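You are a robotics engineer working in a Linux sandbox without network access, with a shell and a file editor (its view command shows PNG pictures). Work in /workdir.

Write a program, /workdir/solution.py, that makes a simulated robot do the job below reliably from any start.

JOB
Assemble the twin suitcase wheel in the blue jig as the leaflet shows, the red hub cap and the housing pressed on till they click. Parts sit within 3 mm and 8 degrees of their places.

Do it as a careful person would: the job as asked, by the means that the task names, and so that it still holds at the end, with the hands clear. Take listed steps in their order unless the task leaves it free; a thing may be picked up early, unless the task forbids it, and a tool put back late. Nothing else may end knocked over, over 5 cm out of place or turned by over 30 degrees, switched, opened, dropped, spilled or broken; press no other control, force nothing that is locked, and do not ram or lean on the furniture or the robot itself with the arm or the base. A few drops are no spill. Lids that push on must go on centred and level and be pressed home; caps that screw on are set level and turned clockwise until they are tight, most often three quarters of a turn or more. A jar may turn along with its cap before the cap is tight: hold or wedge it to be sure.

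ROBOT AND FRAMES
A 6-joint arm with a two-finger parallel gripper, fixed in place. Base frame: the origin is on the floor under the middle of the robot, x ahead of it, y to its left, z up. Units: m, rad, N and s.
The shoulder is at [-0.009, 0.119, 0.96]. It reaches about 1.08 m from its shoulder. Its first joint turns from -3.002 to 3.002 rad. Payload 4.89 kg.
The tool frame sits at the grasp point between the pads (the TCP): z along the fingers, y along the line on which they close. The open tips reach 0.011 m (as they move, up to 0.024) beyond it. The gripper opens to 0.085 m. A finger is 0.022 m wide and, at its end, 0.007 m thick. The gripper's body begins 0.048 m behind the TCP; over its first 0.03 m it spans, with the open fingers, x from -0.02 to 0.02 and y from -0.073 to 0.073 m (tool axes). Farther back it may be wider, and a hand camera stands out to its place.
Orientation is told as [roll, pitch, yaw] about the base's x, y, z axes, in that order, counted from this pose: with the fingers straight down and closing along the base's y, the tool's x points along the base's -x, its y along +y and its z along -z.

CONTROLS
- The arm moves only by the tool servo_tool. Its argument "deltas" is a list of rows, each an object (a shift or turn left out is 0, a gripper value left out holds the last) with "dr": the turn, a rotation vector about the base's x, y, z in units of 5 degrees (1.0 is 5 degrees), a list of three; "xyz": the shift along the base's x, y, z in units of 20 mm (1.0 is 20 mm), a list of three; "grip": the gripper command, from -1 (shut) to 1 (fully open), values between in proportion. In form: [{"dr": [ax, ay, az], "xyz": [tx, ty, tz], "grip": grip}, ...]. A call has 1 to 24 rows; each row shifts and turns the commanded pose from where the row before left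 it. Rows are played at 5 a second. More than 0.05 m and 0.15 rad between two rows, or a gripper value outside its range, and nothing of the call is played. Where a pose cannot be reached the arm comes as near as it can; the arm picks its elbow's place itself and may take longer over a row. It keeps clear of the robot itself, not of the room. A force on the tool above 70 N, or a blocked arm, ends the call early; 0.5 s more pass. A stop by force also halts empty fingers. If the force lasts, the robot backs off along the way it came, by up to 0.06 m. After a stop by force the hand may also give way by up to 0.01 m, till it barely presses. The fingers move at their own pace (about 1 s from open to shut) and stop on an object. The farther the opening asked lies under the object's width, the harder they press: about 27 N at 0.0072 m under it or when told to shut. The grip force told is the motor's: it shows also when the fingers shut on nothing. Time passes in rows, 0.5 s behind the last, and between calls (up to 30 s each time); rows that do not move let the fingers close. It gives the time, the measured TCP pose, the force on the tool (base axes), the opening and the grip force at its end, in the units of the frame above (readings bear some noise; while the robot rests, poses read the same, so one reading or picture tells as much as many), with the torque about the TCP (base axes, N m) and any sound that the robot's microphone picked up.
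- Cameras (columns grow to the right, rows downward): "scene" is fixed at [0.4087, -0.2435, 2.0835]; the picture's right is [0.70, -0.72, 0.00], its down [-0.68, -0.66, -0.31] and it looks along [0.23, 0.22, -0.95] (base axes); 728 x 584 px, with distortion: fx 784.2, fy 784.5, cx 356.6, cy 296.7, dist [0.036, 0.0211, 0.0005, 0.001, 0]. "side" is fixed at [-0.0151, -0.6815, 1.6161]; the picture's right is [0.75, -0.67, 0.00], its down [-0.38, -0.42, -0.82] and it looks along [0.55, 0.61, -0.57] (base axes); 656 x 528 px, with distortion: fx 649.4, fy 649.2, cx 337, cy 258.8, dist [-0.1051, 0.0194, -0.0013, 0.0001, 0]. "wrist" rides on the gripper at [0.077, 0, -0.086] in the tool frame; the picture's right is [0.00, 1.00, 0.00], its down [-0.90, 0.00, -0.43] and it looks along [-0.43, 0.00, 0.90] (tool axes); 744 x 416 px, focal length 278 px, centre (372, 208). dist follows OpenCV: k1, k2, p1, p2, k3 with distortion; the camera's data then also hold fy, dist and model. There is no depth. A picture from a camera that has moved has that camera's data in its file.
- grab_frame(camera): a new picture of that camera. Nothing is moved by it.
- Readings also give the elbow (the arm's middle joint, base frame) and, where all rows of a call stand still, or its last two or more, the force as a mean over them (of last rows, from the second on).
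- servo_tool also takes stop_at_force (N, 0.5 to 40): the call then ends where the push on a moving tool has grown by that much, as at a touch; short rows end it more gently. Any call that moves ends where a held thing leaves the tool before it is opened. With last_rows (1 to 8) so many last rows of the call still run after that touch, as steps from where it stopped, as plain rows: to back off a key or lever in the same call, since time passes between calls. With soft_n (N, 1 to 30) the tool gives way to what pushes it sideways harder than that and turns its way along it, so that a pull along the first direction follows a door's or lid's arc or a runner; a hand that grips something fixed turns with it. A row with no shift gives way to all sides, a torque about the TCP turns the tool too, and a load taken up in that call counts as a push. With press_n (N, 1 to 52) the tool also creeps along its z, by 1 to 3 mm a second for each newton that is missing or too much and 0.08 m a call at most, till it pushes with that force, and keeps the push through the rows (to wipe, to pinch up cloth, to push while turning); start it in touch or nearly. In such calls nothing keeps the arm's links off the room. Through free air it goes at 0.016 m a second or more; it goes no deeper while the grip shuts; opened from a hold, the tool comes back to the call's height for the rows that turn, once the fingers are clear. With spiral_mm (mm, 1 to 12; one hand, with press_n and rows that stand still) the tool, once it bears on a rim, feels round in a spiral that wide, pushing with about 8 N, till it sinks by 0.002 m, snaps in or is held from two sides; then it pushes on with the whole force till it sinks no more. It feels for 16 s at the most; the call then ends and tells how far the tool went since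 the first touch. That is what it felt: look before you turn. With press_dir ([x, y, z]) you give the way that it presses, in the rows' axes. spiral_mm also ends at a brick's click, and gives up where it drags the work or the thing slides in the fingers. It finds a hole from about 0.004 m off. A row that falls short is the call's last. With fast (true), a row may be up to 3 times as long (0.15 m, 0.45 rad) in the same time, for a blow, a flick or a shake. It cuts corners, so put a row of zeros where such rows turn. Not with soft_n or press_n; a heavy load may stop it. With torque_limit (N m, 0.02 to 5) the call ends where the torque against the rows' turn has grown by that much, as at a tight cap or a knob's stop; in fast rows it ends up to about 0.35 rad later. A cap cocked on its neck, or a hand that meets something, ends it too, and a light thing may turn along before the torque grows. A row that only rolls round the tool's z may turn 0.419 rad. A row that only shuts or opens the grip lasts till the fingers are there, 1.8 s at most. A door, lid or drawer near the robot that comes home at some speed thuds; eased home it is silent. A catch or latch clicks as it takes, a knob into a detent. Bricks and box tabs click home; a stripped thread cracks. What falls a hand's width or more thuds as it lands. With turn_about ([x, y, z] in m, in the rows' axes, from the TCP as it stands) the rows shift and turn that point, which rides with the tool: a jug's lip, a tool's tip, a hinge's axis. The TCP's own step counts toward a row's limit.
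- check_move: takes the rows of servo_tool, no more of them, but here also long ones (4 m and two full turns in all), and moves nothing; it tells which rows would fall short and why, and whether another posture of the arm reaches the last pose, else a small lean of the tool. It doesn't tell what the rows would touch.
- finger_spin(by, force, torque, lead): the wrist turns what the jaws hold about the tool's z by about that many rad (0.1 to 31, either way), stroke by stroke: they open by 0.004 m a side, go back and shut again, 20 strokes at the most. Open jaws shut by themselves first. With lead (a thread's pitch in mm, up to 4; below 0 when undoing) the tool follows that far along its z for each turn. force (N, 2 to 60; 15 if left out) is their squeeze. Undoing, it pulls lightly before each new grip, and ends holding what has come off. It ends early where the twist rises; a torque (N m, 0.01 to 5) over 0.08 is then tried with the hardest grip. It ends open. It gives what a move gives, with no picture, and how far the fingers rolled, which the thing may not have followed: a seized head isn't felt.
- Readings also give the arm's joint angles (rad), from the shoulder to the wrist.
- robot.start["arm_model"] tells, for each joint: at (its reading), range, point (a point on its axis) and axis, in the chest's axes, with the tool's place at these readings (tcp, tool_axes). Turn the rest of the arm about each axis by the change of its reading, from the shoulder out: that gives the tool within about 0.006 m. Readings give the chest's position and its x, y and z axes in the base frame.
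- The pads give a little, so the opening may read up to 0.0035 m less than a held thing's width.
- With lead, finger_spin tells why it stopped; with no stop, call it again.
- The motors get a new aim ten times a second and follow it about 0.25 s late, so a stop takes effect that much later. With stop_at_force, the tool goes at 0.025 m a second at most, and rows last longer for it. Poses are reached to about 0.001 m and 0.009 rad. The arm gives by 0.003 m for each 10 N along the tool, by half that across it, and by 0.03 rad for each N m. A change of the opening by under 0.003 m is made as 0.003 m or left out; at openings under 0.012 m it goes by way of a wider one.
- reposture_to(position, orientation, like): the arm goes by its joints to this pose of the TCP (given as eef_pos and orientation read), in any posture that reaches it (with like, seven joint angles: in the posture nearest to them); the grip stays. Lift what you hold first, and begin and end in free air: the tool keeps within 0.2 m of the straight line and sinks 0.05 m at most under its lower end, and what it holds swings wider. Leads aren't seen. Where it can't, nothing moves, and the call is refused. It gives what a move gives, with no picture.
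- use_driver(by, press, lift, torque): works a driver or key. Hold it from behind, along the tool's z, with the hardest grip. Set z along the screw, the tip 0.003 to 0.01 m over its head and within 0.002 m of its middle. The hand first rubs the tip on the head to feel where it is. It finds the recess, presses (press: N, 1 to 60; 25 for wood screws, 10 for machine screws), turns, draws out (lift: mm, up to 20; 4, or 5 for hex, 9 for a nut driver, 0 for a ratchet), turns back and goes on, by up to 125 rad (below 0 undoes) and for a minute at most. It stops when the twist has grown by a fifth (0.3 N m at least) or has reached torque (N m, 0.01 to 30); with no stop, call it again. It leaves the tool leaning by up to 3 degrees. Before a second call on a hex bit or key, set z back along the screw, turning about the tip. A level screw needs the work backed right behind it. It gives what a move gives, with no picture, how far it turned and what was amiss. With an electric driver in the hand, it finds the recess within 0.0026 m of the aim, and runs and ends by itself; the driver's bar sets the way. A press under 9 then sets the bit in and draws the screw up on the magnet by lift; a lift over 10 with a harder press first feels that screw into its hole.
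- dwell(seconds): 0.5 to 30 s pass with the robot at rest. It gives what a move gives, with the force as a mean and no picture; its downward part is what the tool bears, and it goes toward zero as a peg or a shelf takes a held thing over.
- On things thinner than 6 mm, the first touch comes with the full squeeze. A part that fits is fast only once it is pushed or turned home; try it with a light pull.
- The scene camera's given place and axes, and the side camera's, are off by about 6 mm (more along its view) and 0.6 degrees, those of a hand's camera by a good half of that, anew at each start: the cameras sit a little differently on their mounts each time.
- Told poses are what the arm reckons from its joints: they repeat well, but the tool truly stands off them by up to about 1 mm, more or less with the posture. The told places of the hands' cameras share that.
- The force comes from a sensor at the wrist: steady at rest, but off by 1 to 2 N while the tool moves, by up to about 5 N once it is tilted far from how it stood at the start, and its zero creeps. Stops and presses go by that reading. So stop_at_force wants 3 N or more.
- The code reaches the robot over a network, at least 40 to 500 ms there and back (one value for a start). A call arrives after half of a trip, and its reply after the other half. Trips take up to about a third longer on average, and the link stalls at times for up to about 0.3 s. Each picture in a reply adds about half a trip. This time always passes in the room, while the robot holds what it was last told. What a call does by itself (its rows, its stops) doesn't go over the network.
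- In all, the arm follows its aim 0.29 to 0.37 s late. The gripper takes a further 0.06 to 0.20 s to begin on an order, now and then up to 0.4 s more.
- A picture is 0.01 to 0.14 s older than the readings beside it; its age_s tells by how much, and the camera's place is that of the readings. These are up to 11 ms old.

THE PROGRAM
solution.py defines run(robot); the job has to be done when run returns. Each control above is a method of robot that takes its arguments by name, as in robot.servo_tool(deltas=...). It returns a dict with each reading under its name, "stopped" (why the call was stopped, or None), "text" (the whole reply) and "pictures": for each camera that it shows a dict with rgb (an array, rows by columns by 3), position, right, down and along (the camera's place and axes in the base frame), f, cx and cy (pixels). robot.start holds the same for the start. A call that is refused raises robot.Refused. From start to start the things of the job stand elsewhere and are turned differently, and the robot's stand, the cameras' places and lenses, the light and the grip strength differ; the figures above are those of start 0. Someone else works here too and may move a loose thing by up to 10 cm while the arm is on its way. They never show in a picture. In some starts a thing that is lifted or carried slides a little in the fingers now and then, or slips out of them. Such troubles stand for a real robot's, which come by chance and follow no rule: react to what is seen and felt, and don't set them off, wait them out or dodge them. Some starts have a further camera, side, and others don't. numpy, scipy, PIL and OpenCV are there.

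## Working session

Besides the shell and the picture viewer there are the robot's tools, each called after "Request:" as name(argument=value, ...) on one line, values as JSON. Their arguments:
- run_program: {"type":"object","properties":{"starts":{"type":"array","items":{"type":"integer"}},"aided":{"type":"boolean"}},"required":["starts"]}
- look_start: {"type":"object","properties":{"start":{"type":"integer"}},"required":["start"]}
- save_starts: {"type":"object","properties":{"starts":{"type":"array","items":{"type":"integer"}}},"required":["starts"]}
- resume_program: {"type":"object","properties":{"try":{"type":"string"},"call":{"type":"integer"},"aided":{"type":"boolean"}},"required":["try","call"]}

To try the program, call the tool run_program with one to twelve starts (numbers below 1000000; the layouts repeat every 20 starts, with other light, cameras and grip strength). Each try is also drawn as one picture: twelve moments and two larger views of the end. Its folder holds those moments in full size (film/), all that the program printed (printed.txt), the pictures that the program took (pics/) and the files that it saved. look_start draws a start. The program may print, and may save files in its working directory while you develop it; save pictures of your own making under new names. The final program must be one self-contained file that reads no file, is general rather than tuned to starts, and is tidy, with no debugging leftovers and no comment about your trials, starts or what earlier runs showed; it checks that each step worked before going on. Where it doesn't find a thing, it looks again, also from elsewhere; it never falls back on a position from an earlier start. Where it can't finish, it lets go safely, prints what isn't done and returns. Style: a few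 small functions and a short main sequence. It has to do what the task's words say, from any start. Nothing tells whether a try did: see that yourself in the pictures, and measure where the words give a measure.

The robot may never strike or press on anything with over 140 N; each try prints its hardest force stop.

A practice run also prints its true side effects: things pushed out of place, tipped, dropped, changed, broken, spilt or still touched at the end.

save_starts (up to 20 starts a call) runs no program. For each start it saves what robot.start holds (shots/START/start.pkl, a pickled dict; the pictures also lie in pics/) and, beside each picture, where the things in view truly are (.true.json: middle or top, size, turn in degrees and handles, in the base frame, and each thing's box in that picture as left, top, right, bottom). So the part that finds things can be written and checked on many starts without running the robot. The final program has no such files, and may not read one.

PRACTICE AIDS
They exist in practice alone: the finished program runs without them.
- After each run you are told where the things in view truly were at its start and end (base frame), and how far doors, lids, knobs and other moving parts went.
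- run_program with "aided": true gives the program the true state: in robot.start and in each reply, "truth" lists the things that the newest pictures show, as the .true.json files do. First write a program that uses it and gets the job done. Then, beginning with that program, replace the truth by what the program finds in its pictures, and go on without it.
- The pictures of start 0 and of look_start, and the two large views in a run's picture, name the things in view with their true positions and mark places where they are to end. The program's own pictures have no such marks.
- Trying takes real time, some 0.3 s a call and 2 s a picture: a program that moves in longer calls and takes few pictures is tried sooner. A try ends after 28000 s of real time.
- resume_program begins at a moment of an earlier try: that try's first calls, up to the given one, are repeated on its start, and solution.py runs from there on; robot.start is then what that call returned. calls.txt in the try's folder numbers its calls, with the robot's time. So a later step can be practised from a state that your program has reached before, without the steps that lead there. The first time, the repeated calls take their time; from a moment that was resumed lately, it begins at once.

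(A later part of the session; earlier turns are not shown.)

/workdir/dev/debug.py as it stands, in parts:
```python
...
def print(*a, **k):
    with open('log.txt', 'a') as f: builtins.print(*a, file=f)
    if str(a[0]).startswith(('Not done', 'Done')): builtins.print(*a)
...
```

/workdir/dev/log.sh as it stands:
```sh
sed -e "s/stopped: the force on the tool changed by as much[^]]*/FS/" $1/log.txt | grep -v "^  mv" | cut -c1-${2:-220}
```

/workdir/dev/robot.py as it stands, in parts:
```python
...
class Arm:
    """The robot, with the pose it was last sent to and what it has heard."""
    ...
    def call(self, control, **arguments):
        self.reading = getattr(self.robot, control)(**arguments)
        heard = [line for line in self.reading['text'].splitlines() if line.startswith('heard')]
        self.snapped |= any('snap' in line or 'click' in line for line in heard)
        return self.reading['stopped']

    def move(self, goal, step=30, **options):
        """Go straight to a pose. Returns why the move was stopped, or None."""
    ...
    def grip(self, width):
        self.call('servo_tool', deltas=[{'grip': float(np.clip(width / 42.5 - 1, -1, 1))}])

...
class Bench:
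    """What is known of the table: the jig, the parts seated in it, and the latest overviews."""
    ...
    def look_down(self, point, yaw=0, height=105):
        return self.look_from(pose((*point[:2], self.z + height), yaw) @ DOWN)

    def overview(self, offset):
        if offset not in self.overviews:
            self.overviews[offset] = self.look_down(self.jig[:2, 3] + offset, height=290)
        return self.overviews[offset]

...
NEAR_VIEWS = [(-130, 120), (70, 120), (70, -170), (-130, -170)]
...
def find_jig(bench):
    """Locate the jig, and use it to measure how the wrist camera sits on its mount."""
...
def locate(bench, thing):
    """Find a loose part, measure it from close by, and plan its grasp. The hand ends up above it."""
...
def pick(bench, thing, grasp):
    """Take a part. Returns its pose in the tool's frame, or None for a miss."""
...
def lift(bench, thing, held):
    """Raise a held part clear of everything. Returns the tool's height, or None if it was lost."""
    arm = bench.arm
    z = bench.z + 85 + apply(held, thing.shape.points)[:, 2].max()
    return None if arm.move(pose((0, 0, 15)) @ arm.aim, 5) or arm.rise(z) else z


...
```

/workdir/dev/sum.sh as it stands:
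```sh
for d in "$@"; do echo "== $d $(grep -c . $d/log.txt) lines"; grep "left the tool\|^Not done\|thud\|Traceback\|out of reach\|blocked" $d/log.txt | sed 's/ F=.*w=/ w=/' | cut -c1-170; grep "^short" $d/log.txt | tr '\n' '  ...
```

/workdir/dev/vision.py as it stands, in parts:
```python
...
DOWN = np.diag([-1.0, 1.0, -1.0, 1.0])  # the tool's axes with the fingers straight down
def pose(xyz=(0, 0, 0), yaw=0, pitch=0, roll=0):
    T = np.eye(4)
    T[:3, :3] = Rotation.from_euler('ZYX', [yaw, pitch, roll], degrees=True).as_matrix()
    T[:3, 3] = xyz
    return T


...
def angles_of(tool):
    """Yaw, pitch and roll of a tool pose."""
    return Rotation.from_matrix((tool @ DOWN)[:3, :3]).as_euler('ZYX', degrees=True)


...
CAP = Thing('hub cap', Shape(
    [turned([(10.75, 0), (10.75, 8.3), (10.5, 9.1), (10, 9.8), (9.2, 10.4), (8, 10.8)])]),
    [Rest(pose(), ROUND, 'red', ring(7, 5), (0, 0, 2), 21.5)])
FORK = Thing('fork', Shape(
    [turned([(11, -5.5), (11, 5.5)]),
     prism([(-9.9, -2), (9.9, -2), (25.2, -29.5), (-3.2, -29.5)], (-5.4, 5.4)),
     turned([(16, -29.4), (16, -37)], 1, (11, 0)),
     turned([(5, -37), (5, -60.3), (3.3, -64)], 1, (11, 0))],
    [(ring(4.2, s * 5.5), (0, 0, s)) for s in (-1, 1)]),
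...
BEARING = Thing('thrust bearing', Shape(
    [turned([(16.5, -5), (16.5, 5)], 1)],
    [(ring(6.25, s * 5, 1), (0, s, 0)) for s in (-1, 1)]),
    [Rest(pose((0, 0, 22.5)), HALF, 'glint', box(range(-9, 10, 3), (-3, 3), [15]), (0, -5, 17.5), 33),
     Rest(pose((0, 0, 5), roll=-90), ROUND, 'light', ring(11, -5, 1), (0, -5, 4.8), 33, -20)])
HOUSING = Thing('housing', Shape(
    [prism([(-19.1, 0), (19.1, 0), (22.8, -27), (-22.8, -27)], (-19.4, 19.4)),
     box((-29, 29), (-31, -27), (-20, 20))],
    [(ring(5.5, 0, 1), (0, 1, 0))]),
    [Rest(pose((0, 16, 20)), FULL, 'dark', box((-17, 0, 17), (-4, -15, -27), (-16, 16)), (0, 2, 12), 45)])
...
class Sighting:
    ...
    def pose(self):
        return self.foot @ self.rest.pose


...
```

Request:
run_program(starts=[41,43], aided=true)

```text
start 41: the program ran to its end; ended at 442 s after 308 calls; force stops 0; side effects: none; picture: runs/012_start41/film.png
truly, at the start (base frame, m): axle pin middle [0.596, 0.167, 0.766], turned 38.0 degrees; suitcase wheel middle [0.719, 0.127, 0.746], turned 6.0 degrees; suitcase wheel middle [0.569, 0.089, 0.746], turned 79.0 degrees; wheel fork middle [0.797, -0.203, 0.768], turned 7.0 degrees; thrust bearing middle [0.715, -0.209, 0.763], turned 7.0 degrees; hub cap middle [0.625, 0.006, 0.746], turned 117.0 degrees; wheel housing middle [0.598, -0.073, 0.76], turned -20.0 degrees; roll of webbing middle [0.59, 0.455, 0.75], turned -90.0 degrees
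truly, at the end (base frame, m): axle pin middle [0.72, 0.01, 0.782], turned -33.0 degrees; suitcase wheel middle [0.72, 0.011, 0.768], turned -66.0 degrees; suitcase wheel middle [0.72, 0.01, 0.794], turned 23.0 degrees; wheel fork middle [0.728, -0.016, 0.781], turned 0.0 degrees; thrust bearing middle [0.731, -0.032, 0.781], turned 0.0 degrees; hub cap middle [0.72, 0.01, 0.807], turned 15.0 degrees; wheel housing middle [0.731, -0.053, 0.781], turned 0.0 degrees; fork rest middle [0.755, -0.204, 0.751], turned -83.0 degrees; leaflet middle [1.038, 0.07, 0.873], turned -97.0 degrees
truly, parts that move: white card box inner wall turns from 90 (shut) to 0 (open) degrees: -0 at the start, -0 to -0 on the way, -0 at the end

start 43: the program ran to its end; ended at 381 s after 254 calls; force stops 0; side effects: none; picture: runs/012_start43/film.png
truly, at the start (base frame, m): axle pin middle [0.495, 0.05, 0.766], turned 99.0 degrees; suitcase wheel middle [0.599, 0.246, 0.746], turned 8.0 degrees; suitcase wheel middle [0.8, 0.266, 0.746], turned -143.0 degrees; wheel fork middle [0.799, -0.132, 0.768], turned 14.0 degrees; thrust bearing middle [0.719, -0.148, 0.763], turned 14.0 degrees; hub cap middle [0.819, 0.0, 0.746], turned 30.0 degrees; wheel housing middle [0.573, -0.009, 0.76], turned 12.0 degrees; roll of webbing middle [0.59, 0.505, 0.75], turned -90.0 degrees; fork rest middle [0.757, -0.138, 0.751], turned -76.0 degrees; packet of rings middle [0.715, 0.5, 0.75], turned 4.0 degrees; leaflet middle [0.986, 0.027, 0.873], turned -92.0 degrees
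truly, at the end (base frame, m): axle pin middle [0.72, 0.06, 0.782], turned 38.0 degrees; suitcase wheel middle [0.72, 0.06, 0.769], turned -83.0 degrees; suitcase wheel middle [0.72, 0.06, 0.794], turned 128.0 degrees; wheel fork middle [0.728, 0.034, 0.781], turned 0.0 degrees; thrust bearing middle [0.731, 0.018, 0.781], turned 0.0 degrees; hub cap middle [0.72, 0.061, 0.807], turned -61.0 degrees; wheel housing middle [0.731, -0.003, 0.781], turned 0.0 degrees; fork rest middle [0.757, -0.138, 0.751], turned -76.0 degrees; leaflet middle [0.986, 0.027, 0.873], turned -92.0 degrees
truly, parts that move: white card box inner wall turns from 90 (shut) to 0 (open) degrees: -0 at the start, -0 to -0 on the way, -0 at the end; white card box wall top turns from 90 (shut) to 0 (open) degrees: -0 at the start, -0 to -0 on the way, -0 at the end; white card box left front ear turns from 90 (shut) to 0 (open) degrees: -0 at the start, -0 to -0 on the way, -0 at the end; white card box front wall turns from 90 (shut) to 0 (open) degrees: -0 at the start, -0 to -0 on the way, -0 at the end; stapler arm turns from 0 (shut) to 9 (open) degrees: -0 at the start, -0 to -0 on the way, -0 at the end
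```

```bash
cd /workdir; sh dev/sum.sh runs/012_start41 runs/012_start43; sh dev/log.sh runs/012_start41 190 | sed 's/ true yaw.tilt//' | head -48
```

```text
== runs/012_start41 265 lines
  do travel  t=112.1 p=[625.8  59.3 849.1] a=[-34.    0.1   0.1] w=18.9 ['heard: thud', 'stopped in row 5: the held thing left the tool']
 -0.4  0.4  0.3  -0.1  2.6  -0.2  0.1 
0.87 0.91 0.73 0.81 0.96 0.88 0.80 | snaps: 'press_n': 27;'stop_at_force': 6;
== runs/012_start43 229 lines
 0.0  0.0  -0.6  0.3  1.6  -0.2  1.2 
0.83 0.86 0.63 0.72 0.99 0.80 0.61 | snaps: 'press_n': 15;'stop_at_force': 6;
SEE v5 jig [(0.83, 0)] near [720.1   3.3 740. ]
FIT find_jig v10 jig q=0.86 c=[720.2  10.4 740.8] ypr=[-0.1 -0.   0. ] moved=[-1.6  4.4  0.8][ 0.  -0.  -0.1]  [ 3. -1.  1.] [-0.26, 0.25, 0.29]
SEE v11 axle pin [(0.81, 0), (0.47, 1)] near [595.9 162.8 740.8]
PLAN [-15.   0.   0.] side 0 crowd 0.04
FIT locate v12 axle pin q=0.86 c=[595.9 166.9 766.6] ypr=[75.  0. -0.] moved=[-0.5  0.4 -0.2][-0.  0.  0.] err=[-0.1 -0.1  0.6]=38.0/0
  do pick {'grip': 24} t=63.1 p=[596.3 166.6 845.6] a=[-15.1   0.1  -0.1] F=[0.2, 0.1, 0.0] w=24.3 
  do pick {'stop_at_force': 6} t=66.9 p=[595.6 167.1 793. ] a=[-15.1   0.1  -0.1] F=[-0.2, 0.4, 0.2] w=24.3 
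  do pick {'grip': 0} t=68.4 p=[595.5 167.1 793.1] a=[-15.1   0.1  -0.1] F=[-0.1, 0.8, 0.2] w=8.1 
FIT in_hand v13 axle pin q=0.84 c=[595.8 167.  851.8] ypr=[75.  -0.  -0.1] moved=[0.3 0.2 0. ][-0.  -0.1 -0. ] err=[-0.2  0.   0.8]=38.0/0
FIT in_hand v13 axle pin q=0.89 c=[596.  167.  851.5] ypr=[75.   0.  -0.3] moved=[0.2 0.2 0.3][ 0.  -0.3 -0. ] err=[-0.   0.   0.5]=38.0/0
FIT in_hand v14 axle pin q=0.90 c=[720.6  11.5 794. ] ypr=[-0.3 -0.2 -0.1] moved=[ 0.6 -0.1  0. ][-0. -0. -0.] err=[-0.4  0.5  1. ]=-37.0/0
FIT in_hand v14 axle pin q=0.92 c=[720.6  11.7 794.3] ypr=[-0.3 -0.2 -0.4] moved=[ 0.8 -0.1 -0.3][ 0.  -0.4  0. ] err=[-0.4  0.7  1.3]=-37.0/0
  do put_on {'stop_at_force': 6} t=81.9 p=[720.1  10.2 809. ] a=[-90.4   0.1   0.1] F=[-0.6, 0.0, 0.7] w=8.1 ['stopped in row 7: FS']
short -0.4
  do do_step {'grip': 22} t=83.2 p=[720.1  10.2 809. ] a=[-90.4   0.1   0.1] F=[-0.2, 0.0, 0.6] w=21.6 
  do look_from {'grip': 85} t=86.2 p=[719.9  10.3 845.9] a=[-90.4   0.3  -0.3] F=[-0.3, -0.2, -0.1] w=85.3 
FIT seated v15 axle pin q=0.87 c=[720.5  10.6 782.8] ypr=[-0.1  0.  -0.1] moved=[ 0.3  0.2 -0.1][-0.1  0.1  0. ] err=[0.5 0.6 0.8]=-37.0/0
SEE v16 wheel [(0.91, 0), (0.43, 0), (0.35, 0), (0.32, 0)] near [568.2  84.2 740.8]
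PLAN [0. 0. 0.] side 0 crowd 0.04
FIT locate v17 wheel q=0.97 c=[569.1  89.4 747.7] ypr=[90. -0. -0.] moved=[-0.2  0.3  0.4][-0. -0.  0.] err=[0.1 0.4 1.7]=79.0/0
  do pick {'grip': 66} t=100.1 p=[569.8  88.8 846. ] a=[0.1 0.3 0. ] F=[-0.3, 0.1, 0.0] w=65.9 
  do pick {'stop_at_force': 6} t=103.9 p=[569.2  89.3 764.3] a=[ 0.1 -0.1 -0.2] F=[-0.6, -0.2, 0.8] w=65.9 
  do pick {'grip': 0} t=105.9 p=[569.2  89.3 764.6] a=[ 0.1 -0.1 -0.2] F=[-0.5, -0.2, 0.4] w=50.0 
FIT in_hand v18 wheel q=0.79 c=[568.9  89.8 832.4] ypr=[90.1 -0.  -0. ] moved=[-0.2  0.7 -0.1][-0.  -0.  -0.1] err=[-0.1  0.8  0.4]=80.0/0
FIT in_hand v18 wheel q=0.77 c=[568.7  89.8 832.7] ypr=[90.  -0.1  0.1] moved=[-0.   0.7 -0.3][-0.1  0.1 -0. ] err=[-0.3  0.8  0.7]=80.0/0
  do travel  t=112.1 p=[625.8  59.3 849.1] a=[-34.    0.1   0.1] F=[-0.4, 0.0, 0.3] w=18.9 ['heard: thud', 'stopped in row 5: the held thing left the tool']
  do do_step {'grip': 64} t=113.8 p=[625.9  59.4 849.1] a=[-34.    0.    0.1] F=[-0.1, 0.1, 0.3] w=63.2 
  do look_from {'grip': 85} t=115.1 p=[625.9  59.4 849.1] a=[-34.    0.    0.1] F=[-0.2, 0.2, 0.3] w=85.3 
SEE v23 wheel [(0.89, 0), (0.31, 0), (0.19, 0)] near [719.2 127.7 740.8]
PLAN [-15.   0.   0.] side 0 crowd 0.03
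FIT locate v24 wheel q=0.96 c=[719.4 127.6 747.4] ypr=[75.  0. -0.] moved=[-0.9 -0.2  0.1][-0.  0. -0.] err=[0.4 0.6 1.4]=6.0/0
  do pick {'grip': 66} t=141.8 p=[719.4 128.3 845.9] a=[-14.8   0.2  -0.1] F=[-0.3, 0.0, 0.0] w=66.4 
  do pick {'stop_at_force': 6} t=145.8 p=[719.8 128.  764. ] a=[-15.3  -0.4   0.3] F=[0.2, 0.0, 0.4] w=66.4 
  do pick {'grip': 0} t=147.9 p=[719.8 127.9 764.4] a=[-15.3  -0.4   0.3] F=[-0.2, 0.1, 0.3] w=49.1 
FIT in_hand v25 wheel q=0.82 c=[718.5 128.  832.8] ypr=[75.   0.4  0.4] moved=[-0.   0.2 -0. ][-0. -0. -0.] err=[-0.5  0.   0.8]=7.0/0
FIT in_hand v25 wheel q=0.83 c=[718.4 128.1 833. ] ypr=[75.   0.3  0.6] moved=[ 0.1  0.2 -0.3][-0.1  0.2 -0. ] err=[-0.6  0.1  1. ]=7.0/0
FIT in_hand v26 wheel q=0.84 c=[719.7  11.  821.9] ypr=[-0.1 -0.   0.2] moved=[ 0.5  0.  -0. ][-0.  0. -0.] err=[-0.3  1.   0.9]=-69.0/0
FIT in_hand v26 wheel q=0.82 c=[719.7  11.1 822. ] ypr=[-0.1 -0.1  0.5] moved=[ 0.5  0.  -0.1][-0.1  0.3 -0. ] err=[-0.3  1.1  1. ]=-69.0/0
  do put_on {'stop_at_force': 6} t=166.7 p=[719.8   9.7 789.9] a=[-90.5  -0.2   0.3] F=[-0.5, 0.0, 0.3] w=49.1 
  do put_on {'stop_at_force': 6} t=168.3 p=[719.8   9.6 786.7] a=[-90.5  -0.2   0.3] F=[-0.3, -0.1, 1.3] w=49.1 ['stopped in row 4: FS']
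short 0.4
  do do_step {'grip': 64} t=169.6 p=[719.8   9.5 786.6] a=[-90.5  -0.2   0.3] F=[0.0, -0.4, 0.5] w=63.2 
  do look_from {'grip': 85} t=172.3 p=[719.7   9.9 845.3] a=[-90.5  -0.2   0.3] F=[0.1, -0.2, -0.3] w=85.3 
FIT seated v27 wheel q=0.91 c=[719.6  10.3 770.2] ypr=[-0.1  0.2  0. ] moved=[-0.6 -0.1  0.9][ 0.   0.2 -0. ] err=[-0.4  0.3  2.2]=-69.0/0
SEE v28 fork [(0.8, 0)] near [ 796.2 -195.8  740.8]
PLAN [-80.   0.   0.] side 0 crowd 0.09
FIT locate v29 fork q=0.76 c=[ 796.3 -202.6  768.8] ypr=[7.2 0.  0. ] moved=[-0.2 -0.4 -0.1][ 0.   0.  -2.8] err=[-0.7  0.4  0.8]=7.0/90
  do pick {'grip': 48} t=190.5 p=[ 794.3 -195.3  846.5] a=[-79.7  -0.1  -0.1] F=[-0.6, -0.2, 0.4] w=48.3 
```

```bash
cd /workdir; cat > dev/exp_drop.py <<'E'

def run(robot):
    rng = np.random.default_rng(int(abs(robot.start['eef_pos'][0]) * 1e4) + int(robot.start['pictures']['wrist']['rgb'].sum()) % 9973)
    arm = Arm(robot); bench = Bench(arm); find_jig(bench)
    for thing in (FORK, BEARING, HOUSING, CAP):
        try: grasp = locate(bench, thing)
        except Trouble: continue
        held = pick(bench, thing, grasp)
        if held is None: arm.grip(60); continue
        z = lift(bench, thing, held)
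        if z:
            p = arm.aim[:3, 3] + rng.uniform(0.25, 0.8) * (bench.jig[:3, 3] - arm.aim[:3, 3]) * (1, 1, 0)
            yaw = angles_of(arm.aim)[0]
            arm.move(pose(p, yaw, rng.uniform(-25, 25), rng.uniform(-8, 8)) @ DOWN)
            arm.call('servo_tool', deltas=[{'xyz': [0, 0.7, 0], 'grip': 1.0}] * 3); arm.aim = arm.tool
        arm.call('dwell', seconds=2)
    bench.overviews.clear()
    views = [bench.overview(o) for o in NEAR_VIEWS]
    truth = {t['name']: t for v in views for t in v.truth}
    out = []
    for name in ('wheel fork', 'thrust bearing', 'wheel housing', 'hub cap'):
        t = truth.get(name)
        if t and t['centre'][0] < bench.jig[0, 3] / 1000 + 0.17 and t['centre'][2] > 0.7:
            c = np.array(t['centre']) * 1000
            a = bench.look_down(c + (-30, 40, 0)); b = bench.look_down(c)
            out.append((name, t, [v.n for v in views], a.n, b.n))
        print('DROP', name, t and (t['centre'], t['yaw'], t['tilt']))
    pickle.dump((bench.jig, out), open('drops.pkl', 'wb'))
E
cat dev/vision.py dev/robot.py dev/debug.py dev/exp_drop.py > solution.py; python -c "import solution"
```

```text
(no output)
```

Request:
run_program(starts=[60,61,62,63,65,67,69,73,75,76], aided=true)

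```text
start 60: the program ran to its end; ended at 213 s after 135 calls; force stops 0; side effects: none; picture: runs/013_start60/film.png
truly, at the start (base frame, m): axle pin middle [0.733, 0.333, 0.766], turned 91.0 degrees; suitcase wheel middle [0.894, 0.175, 0.746], turned 126.0 degrees; suitcase wheel middle [0.609, 0.143, 0.746], turned 150.0 degrees; wheel fork middle [0.826, -0.178, 0.768], turned 0.0 degrees; thrust bearing middle [0.745, -0.172, 0.763], turned 0.0 degrees; hub cap middle [0.895, -0.12, 0.746], turned 17.0 degrees; wheel housing middle [0.68, -0.038, 0.76], turned -3.0 degrees; fork rest middle [0.785, -0.173, 0.751], turned -90.0 degrees
truly, at the end (base frame, m): axle pin middle [0.733, 0.333, 0.766], turned 91.0 degrees; suitcase wheel middle [0.894, 0.175, 0.746], turned 127.0 degrees; suitcase wheel middle [0.609, 0.143, 0.746], turned 150.0 degrees; wheel fork middle [0.852, -0.039, 0.755], turned 59.0 degrees; thrust bearing middle [0.761, 0.015, 0.767], turned 7.0 degrees; hub cap middle [0.891, 0.229, 0.746], turned 136.0 degrees; wheel housing middle [0.612, -0.101, 0.76], turned 2.0 degrees; packet of rings middle [0.765, 0.5, 0.75], turned 4.0 degrees; leaflet middle [1.062, -0.038, 0.873], turned -87.0 degrees; stapler arm middle [1.15, 0.469, 0.781], turned to -0.0 degrees (shut 0.0, open 9.0); stapler middle [1.15, 0.47, 0.756], turned -70.0 degrees; roll of webbing middle [0.64, 0.505, 0.75], turned -90.0 degrees; fork rest middle [0.785, -0.173, 0.751], turned -90.0 degrees; white card box inner wall middle [0.735, 0.639, 0.741], turned to -0.0 degrees (shut 90.0, open 0.0)
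truly, parts that move: stapler arm turns from 0 (shut) to 9 (open) degrees: -0 at the start, -0 to -0 on the way, -0 at the end; white card box inner wall turns from 90 (shut) to 0 (open) degrees: -0 at the start, -0 to -0 on the way, -0 at the end; white card box wall top turns from 90 (shut) to 0 (open) degrees: -0 at the start, -0 to -0 on the way, -0 at the end; white card box right front ear turns from 90 (shut) to 0 (open) degrees: -0 at the start, -0 to -0 on the way, -0 at the end

start 61: the program ran to its end; ended at 233 s after 138 calls; force stops 0; side effects: none; picture: runs/013_start61/film.png
truly, at the start (base frame, m): axle pin middle [0.596, 0.167, 0.766], turned 38.0 degrees; suitcase wheel middle [0.719, 0.128, 0.746], turned 6.0 degrees; suitcase wheel middle [0.569, 0.089, 0.746], turned 79.0 degrees; wheel fork middle [0.797, -0.203, 0.768], turned 7.0 degrees; thrust bearing middle [0.715, -0.209, 0.763], turned 7.0 degrees; hub cap middle [0.625, 0.007, 0.746], turned 117.0 degrees; wheel housing middle [0.598, -0.073, 0.76], turned -20.0 degrees; fork rest middle [0.755, -0.203, 0.751], turned -83.0 degrees
truly, at the end (base frame, m): axle pin middle [0.596, 0.167, 0.766], turned 38.0 degrees; suitcase wheel middle [0.719, 0.128, 0.746], turned 6.0 degrees; suitcase wheel middle [0.569, 0.089, 0.746], turned 79.0 degrees; wheel fork middle [0.674, -0.143, 0.756], turned -77.0 degrees; thrust bearing middle [0.716, -0.21, 0.763], turned 8.0 degrees; hub cap middle [0.565, 0.026, 0.746], turned 55.0 degrees; wheel housing middle [0.606, -0.123, 0.756], turned -75.0 degrees; fork rest middle [0.756, -0.204, 0.751], turned -82.0 degrees; roll of webbing middle [0.59, 0.455, 0.75], turned -90.0 degrees

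start 62: the program ran to its end; ended at 214 s after 132 calls; force stops 0; side effects: none; picture: runs/013_start62/film.png
truly, at the start (base frame, m): axle pin middle [0.569, 0.015, 0.766], turned 17.0 degrees; suitcase wheel middle [0.883, 0.072, 0.746], turned 0.0 degrees; suitcase wheel middle [0.636, 0.228, 0.746], turned 5.0 degrees; wheel fork middle [0.832, -0.087, 0.768], turned -6.0 degrees; thrust bearing middle [0.752, -0.073, 0.763], turned -6.0 degrees; hub cap middle [0.905, -0.064, 0.746], turned 28.0 degrees; wheel housing middle [0.633, -0.035, 0.76], turned -17.0 degrees; fork rest middle [0.792, -0.077, 0.751], turned -96.0 degrees
truly, at the end (base frame, m): axle pin middle [0.569, 0.016, 0.766], turned 18.0 degrees; suitcase wheel middle [0.883, 0.073, 0.746], turned 0.0 degrees; suitcase wheel middle [0.636, 0.228, 0.746], turned 5.0 degrees; wheel fork middle [0.838, 0.041, 0.755], turned -72.0 degrees; thrust bearing middle [0.754, -0.074, 0.763], turned -7.0 degrees; hub cap middle [0.945, -0.014, 0.746], turned -125.0 degrees; wheel housing middle [0.57, -0.023, 0.763], turned -85.0 degrees; fork rest middle [0.792, -0.079, 0.751], turned -97.0 degrees

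start 63: the program ran to its end; ended at 234 s after 137 calls; force stops 0; side effects: none; picture: runs/013_start63/film.png
truly, at the start (base frame, m): axle pin middle [0.495, 0.05, 0.766], turned 99.0 degrees; suitcase wheel middle [0.599, 0.246, 0.746], turned 8.0 degrees; suitcase wheel middle [0.8, 0.266, 0.746], turned -143.0 degrees; wheel fork middle [0.799, -0.132, 0.768], turned 14.0 degrees; thrust bearing middle [0.719, -0.148, 0.763], turned 14.0 degrees; hub cap middle [0.819, 0.0, 0.746], turned 30.0 degrees; wheel housing middle [0.573, -0.009, 0.76], turned 12.0 degrees; roll of webbing middle [0.59, 0.505, 0.75], turned -90.0 degrees
truly, at the end (base frame, m): axle pin middle [0.495, 0.05, 0.766], turned 99.0 degrees; suitcase wheel middle [0.599, 0.246, 0.746], turned 8.0 degrees; suitcase wheel middle [0.8, 0.266, 0.746], turned -143.0 degrees; wheel fork middle [0.748, -0.091, 0.765], turned -30.0 degrees; thrust bearing middle [0.723, -0.025, 0.745], turned 8.0 degrees; hub cap middle [0.812, -0.051, 0.746], turned 23.0 degrees; wheel housing middle [0.548, 0.036, 0.76], turned -99.0 degrees; fork rest middle [0.758, -0.138, 0.751], turned -76.0 degrees; leaflet middle [0.986, 0.027, 0.873], turned -92.0 degrees

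start 65: the program ran to its end; ended at 235 s after 142 calls; force stops 0; side effects: none; picture: runs/013_start65/film.png
truly, at the start (base frame, m): axle pin middle [0.691, 0.291, 0.766], turned -128.0 degrees; suitcase wheel middle [0.565, 0.298, 0.746], turned -18.0 degrees; suitcase wheel middle [0.837, 0.226, 0.746], turned 158.0 degrees; wheel fork middle [0.765, -0.037, 0.768], turned 11.0 degrees; thrust bearing middle [0.684, -0.047, 0.763], turned 11.0 degrees; hub cap middle [0.772, 0.052, 0.746], turned 160.0 degrees; wheel housing middle [0.556, 0.098, 0.76], turned 29.0 degrees; fork rest middle [0.724, -0.04, 0.751], turned -79.0 degrees
truly, at the end (base frame, m): axle pin middle [0.691, 0.291, 0.766], turned -128.0 degrees; suitcase wheel middle [0.565, 0.298, 0.746], turned -18.0 degrees; suitcase wheel middle [0.837, 0.226, 0.746], turned 158.0 degrees; wheel fork middle [0.75, 0.03, 0.755], turned 31.0 degrees; thrust bearing middle [0.694, 0.06, 0.745], turned 10.0 degrees; hub cap middle [0.853, 0.073, 0.746], turned -10.0 degrees; wheel housing middle [0.57, 0.139, 0.756], turned -140.0 degrees; fork rest middle [0.724, -0.04, 0.751], turned -80.0 degrees; leaflet middle [1.034, 0.222, 0.873], turned -82.0 degrees

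start 67: the program ran to its end; ended at 206 s after 112 calls; force stops 0; side effects: none; picture: runs/013_start67/film.png
truly, at the start (base frame, m): axle pin middle [0.795, 0.031, 0.766], turned 110.0 degrees; suitcase wheel middle [0.751, 0.246, 0.746], turned -58.0 degrees; suitcase wheel middle [0.494, 0.107, 0.746], turned -10.0 degrees; wheel fork middle [0.735, -0.089, 0.768], turned -1.0 degrees; thrust bearing middle [0.654, -0.082, 0.763], turned -1.0 degrees; hub cap middle [0.6, -0.212, 0.746], turned 16.0 degrees; wheel housing middle [0.539, -0.117, 0.76], turned 2.0 degrees; fork rest middle [0.694, -0.083, 0.751], turned -91.0 degrees
truly, at the end (base frame, m):

start 69: the program ran to its end; ended at 209 s after 120 calls; force stops 0; side effects: none; picture: runs/013_start69/film.png
truly, at the start (base frame, m): axle pin middle [0.541, 0.076, 0.766], turned 102.0 degrees; suitcase wheel middle [0.68, 0.184, 0.746], turned -57.0 degrees; suitcase wheel middle [0.522, 0.137, 0.746], turned 93.0 degrees; wheel fork middle [0.771, -0.173, 0.768], turned -17.0 degrees; thrust bearing middle [0.695, -0.144, 0.763], turned -17.0 degrees; hub cap middle [0.589, 0.022, 0.746], turned 105.0 degrees; wheel housing middle [0.542, -0.103, 0.76], turned -32.0 degrees
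truly, at the end (base frame, m):

start 73: the program ran to its end; ended at 190 s after 116 calls; force stops 0; side effects: none; picture: runs/013_start73/film.png
truly, at the start (base frame, m): axle pin middle [0.823, 0.184, 0.766], turned -114.0 degrees; suitcase wheel middle [0.572, 0.118, 0.746], turned 102.0 degrees; suitcase wheel middle [0.795, 0.016, 0.746], turned 138.0 degrees; wheel fork middle [0.764, -0.122, 0.768], turned -2.0 degrees; thrust bearing middle [0.683, -0.114, 0.763], turned -2.0 degrees; hub cap middle [0.61, 0.033, 0.746], turned 30.0 degrees; wheel housing middle [0.542, 0.009, 0.76], turned -5.0 degrees; fork rest middle [0.723, -0.116, 0.751], turned -92.0 degrees
truly, at the end (base frame, m):

start 75: the program ran to its end; ended at 197 s after 138 calls; force stops 0; side effects: none; picture: runs/013_start75/film.png
truly, at the start (base frame, m): axle pin middle [0.549, -0.165, 0.766], turned -21.0 degrees; suitcase wheel middle [0.637, 0.03, 0.746], turned 87.0 degrees; suitcase wheel middle [0.573, 0.112, 0.746], turned 166.0 degrees; wheel fork middle [0.816, -0.22, 0.768], turned 14.0 degrees; thrust bearing middle [0.736, -0.236, 0.763], turned 14.0 degrees; hub cap middle [0.819, 0.099, 0.746], turned -48.0 degrees; wheel housing middle [0.588, -0.23, 0.76], turned 10.0 degrees; roll of webbing middle [0.59, 0.405, 0.75], turned -90.0 degrees
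truly, at the end (base frame, m): axle pin middle [0.549, -0.165, 0.766], turned -21.0 degrees; suitcase wheel middle [0.637, 0.03, 0.746], turned 87.0 degrees; suitcase wheel middle [0.573, 0.112, 0.746], turned 166.0 degrees; wheel fork middle [0.79, -0.154, 0.755], turned 124.0 degrees; thrust bearing middle [0.662, -0.149, 0.745], turned -103.0 degrees; hub cap middle [0.845, -0.089, 0.746], turned -70.0 degrees; wheel housing middle [0.725, -0.119, 0.761], turned -85.0 degrees; leaflet middle [0.995, -0.13, 0.873], turned -84.0 degrees; fork rest middle [0.775, -0.226, 0.751], turned -76.0 degrees
truly, parts that move: stapler arm turns from 0 (shut) to 9 (open) degrees: -0 at the start, -0 to -0 on the way, -0 at the end; white card box inner wall turns from 90 (shut) to 0 (open) degrees: -0 at the start, -0 to -0 on the way, -0 at the end; white card box wall top turns from 90 (shut) to 0 (open) degrees: -0 at the start, -0 to -0 on the way, -0 at the end

start 76: the program ran to its end; ended at 199 s after 140 calls; force stops 0; side effects: none; picture: runs/013_start76/film.png
truly, at the start (base frame, m): axle pin middle [0.86, 0.068, 0.766], turned 64.0 degrees; suitcase wheel middle [0.621, 0.151, 0.746], turned 55.0 degrees; suitcase wheel middle [0.886, 0.226, 0.746], turned 97.0 degrees; wheel fork middle [0.831, -0.063, 0.768], turned 3.0 degrees; thrust bearing middle [0.75, -0.061, 0.763], turned 3.0 degrees; hub cap middle [0.913, 0.029, 0.746], turned -177.0 degrees; wheel housing middle [0.641, 0.035, 0.76], turned 21.0 degrees
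truly, at the end (base frame, m): axle pin middle [0.86, 0.068, 0.766], turned 64.0 degrees; suitcase wheel middle [0.621, 0.151, 0.746], turned 55.0 degrees; suitcase wheel middle [0.886, 0.226, 0.746], turned 97.0 degrees; wheel fork middle [0.786, -0.065, 0.767], turned 42.0 degrees; thrust bearing middle [0.75, -0.061, 0.763], turned 2.0 degrees; hub cap middle [0.847, 0.126, 0.746], turned 162.0 degrees; wheel housing middle [0.614, 0.095, 0.756], turned 90.0 degrees; fork rest middle [0.79, -0.06, 0.751], turned -87.0 degrees; leaflet middle [1.077, 0.126, 0.873], turned -99.0 degrees; packet of rings middle [0.765, 0.55, 0.75], turned 4.0 degrees
```

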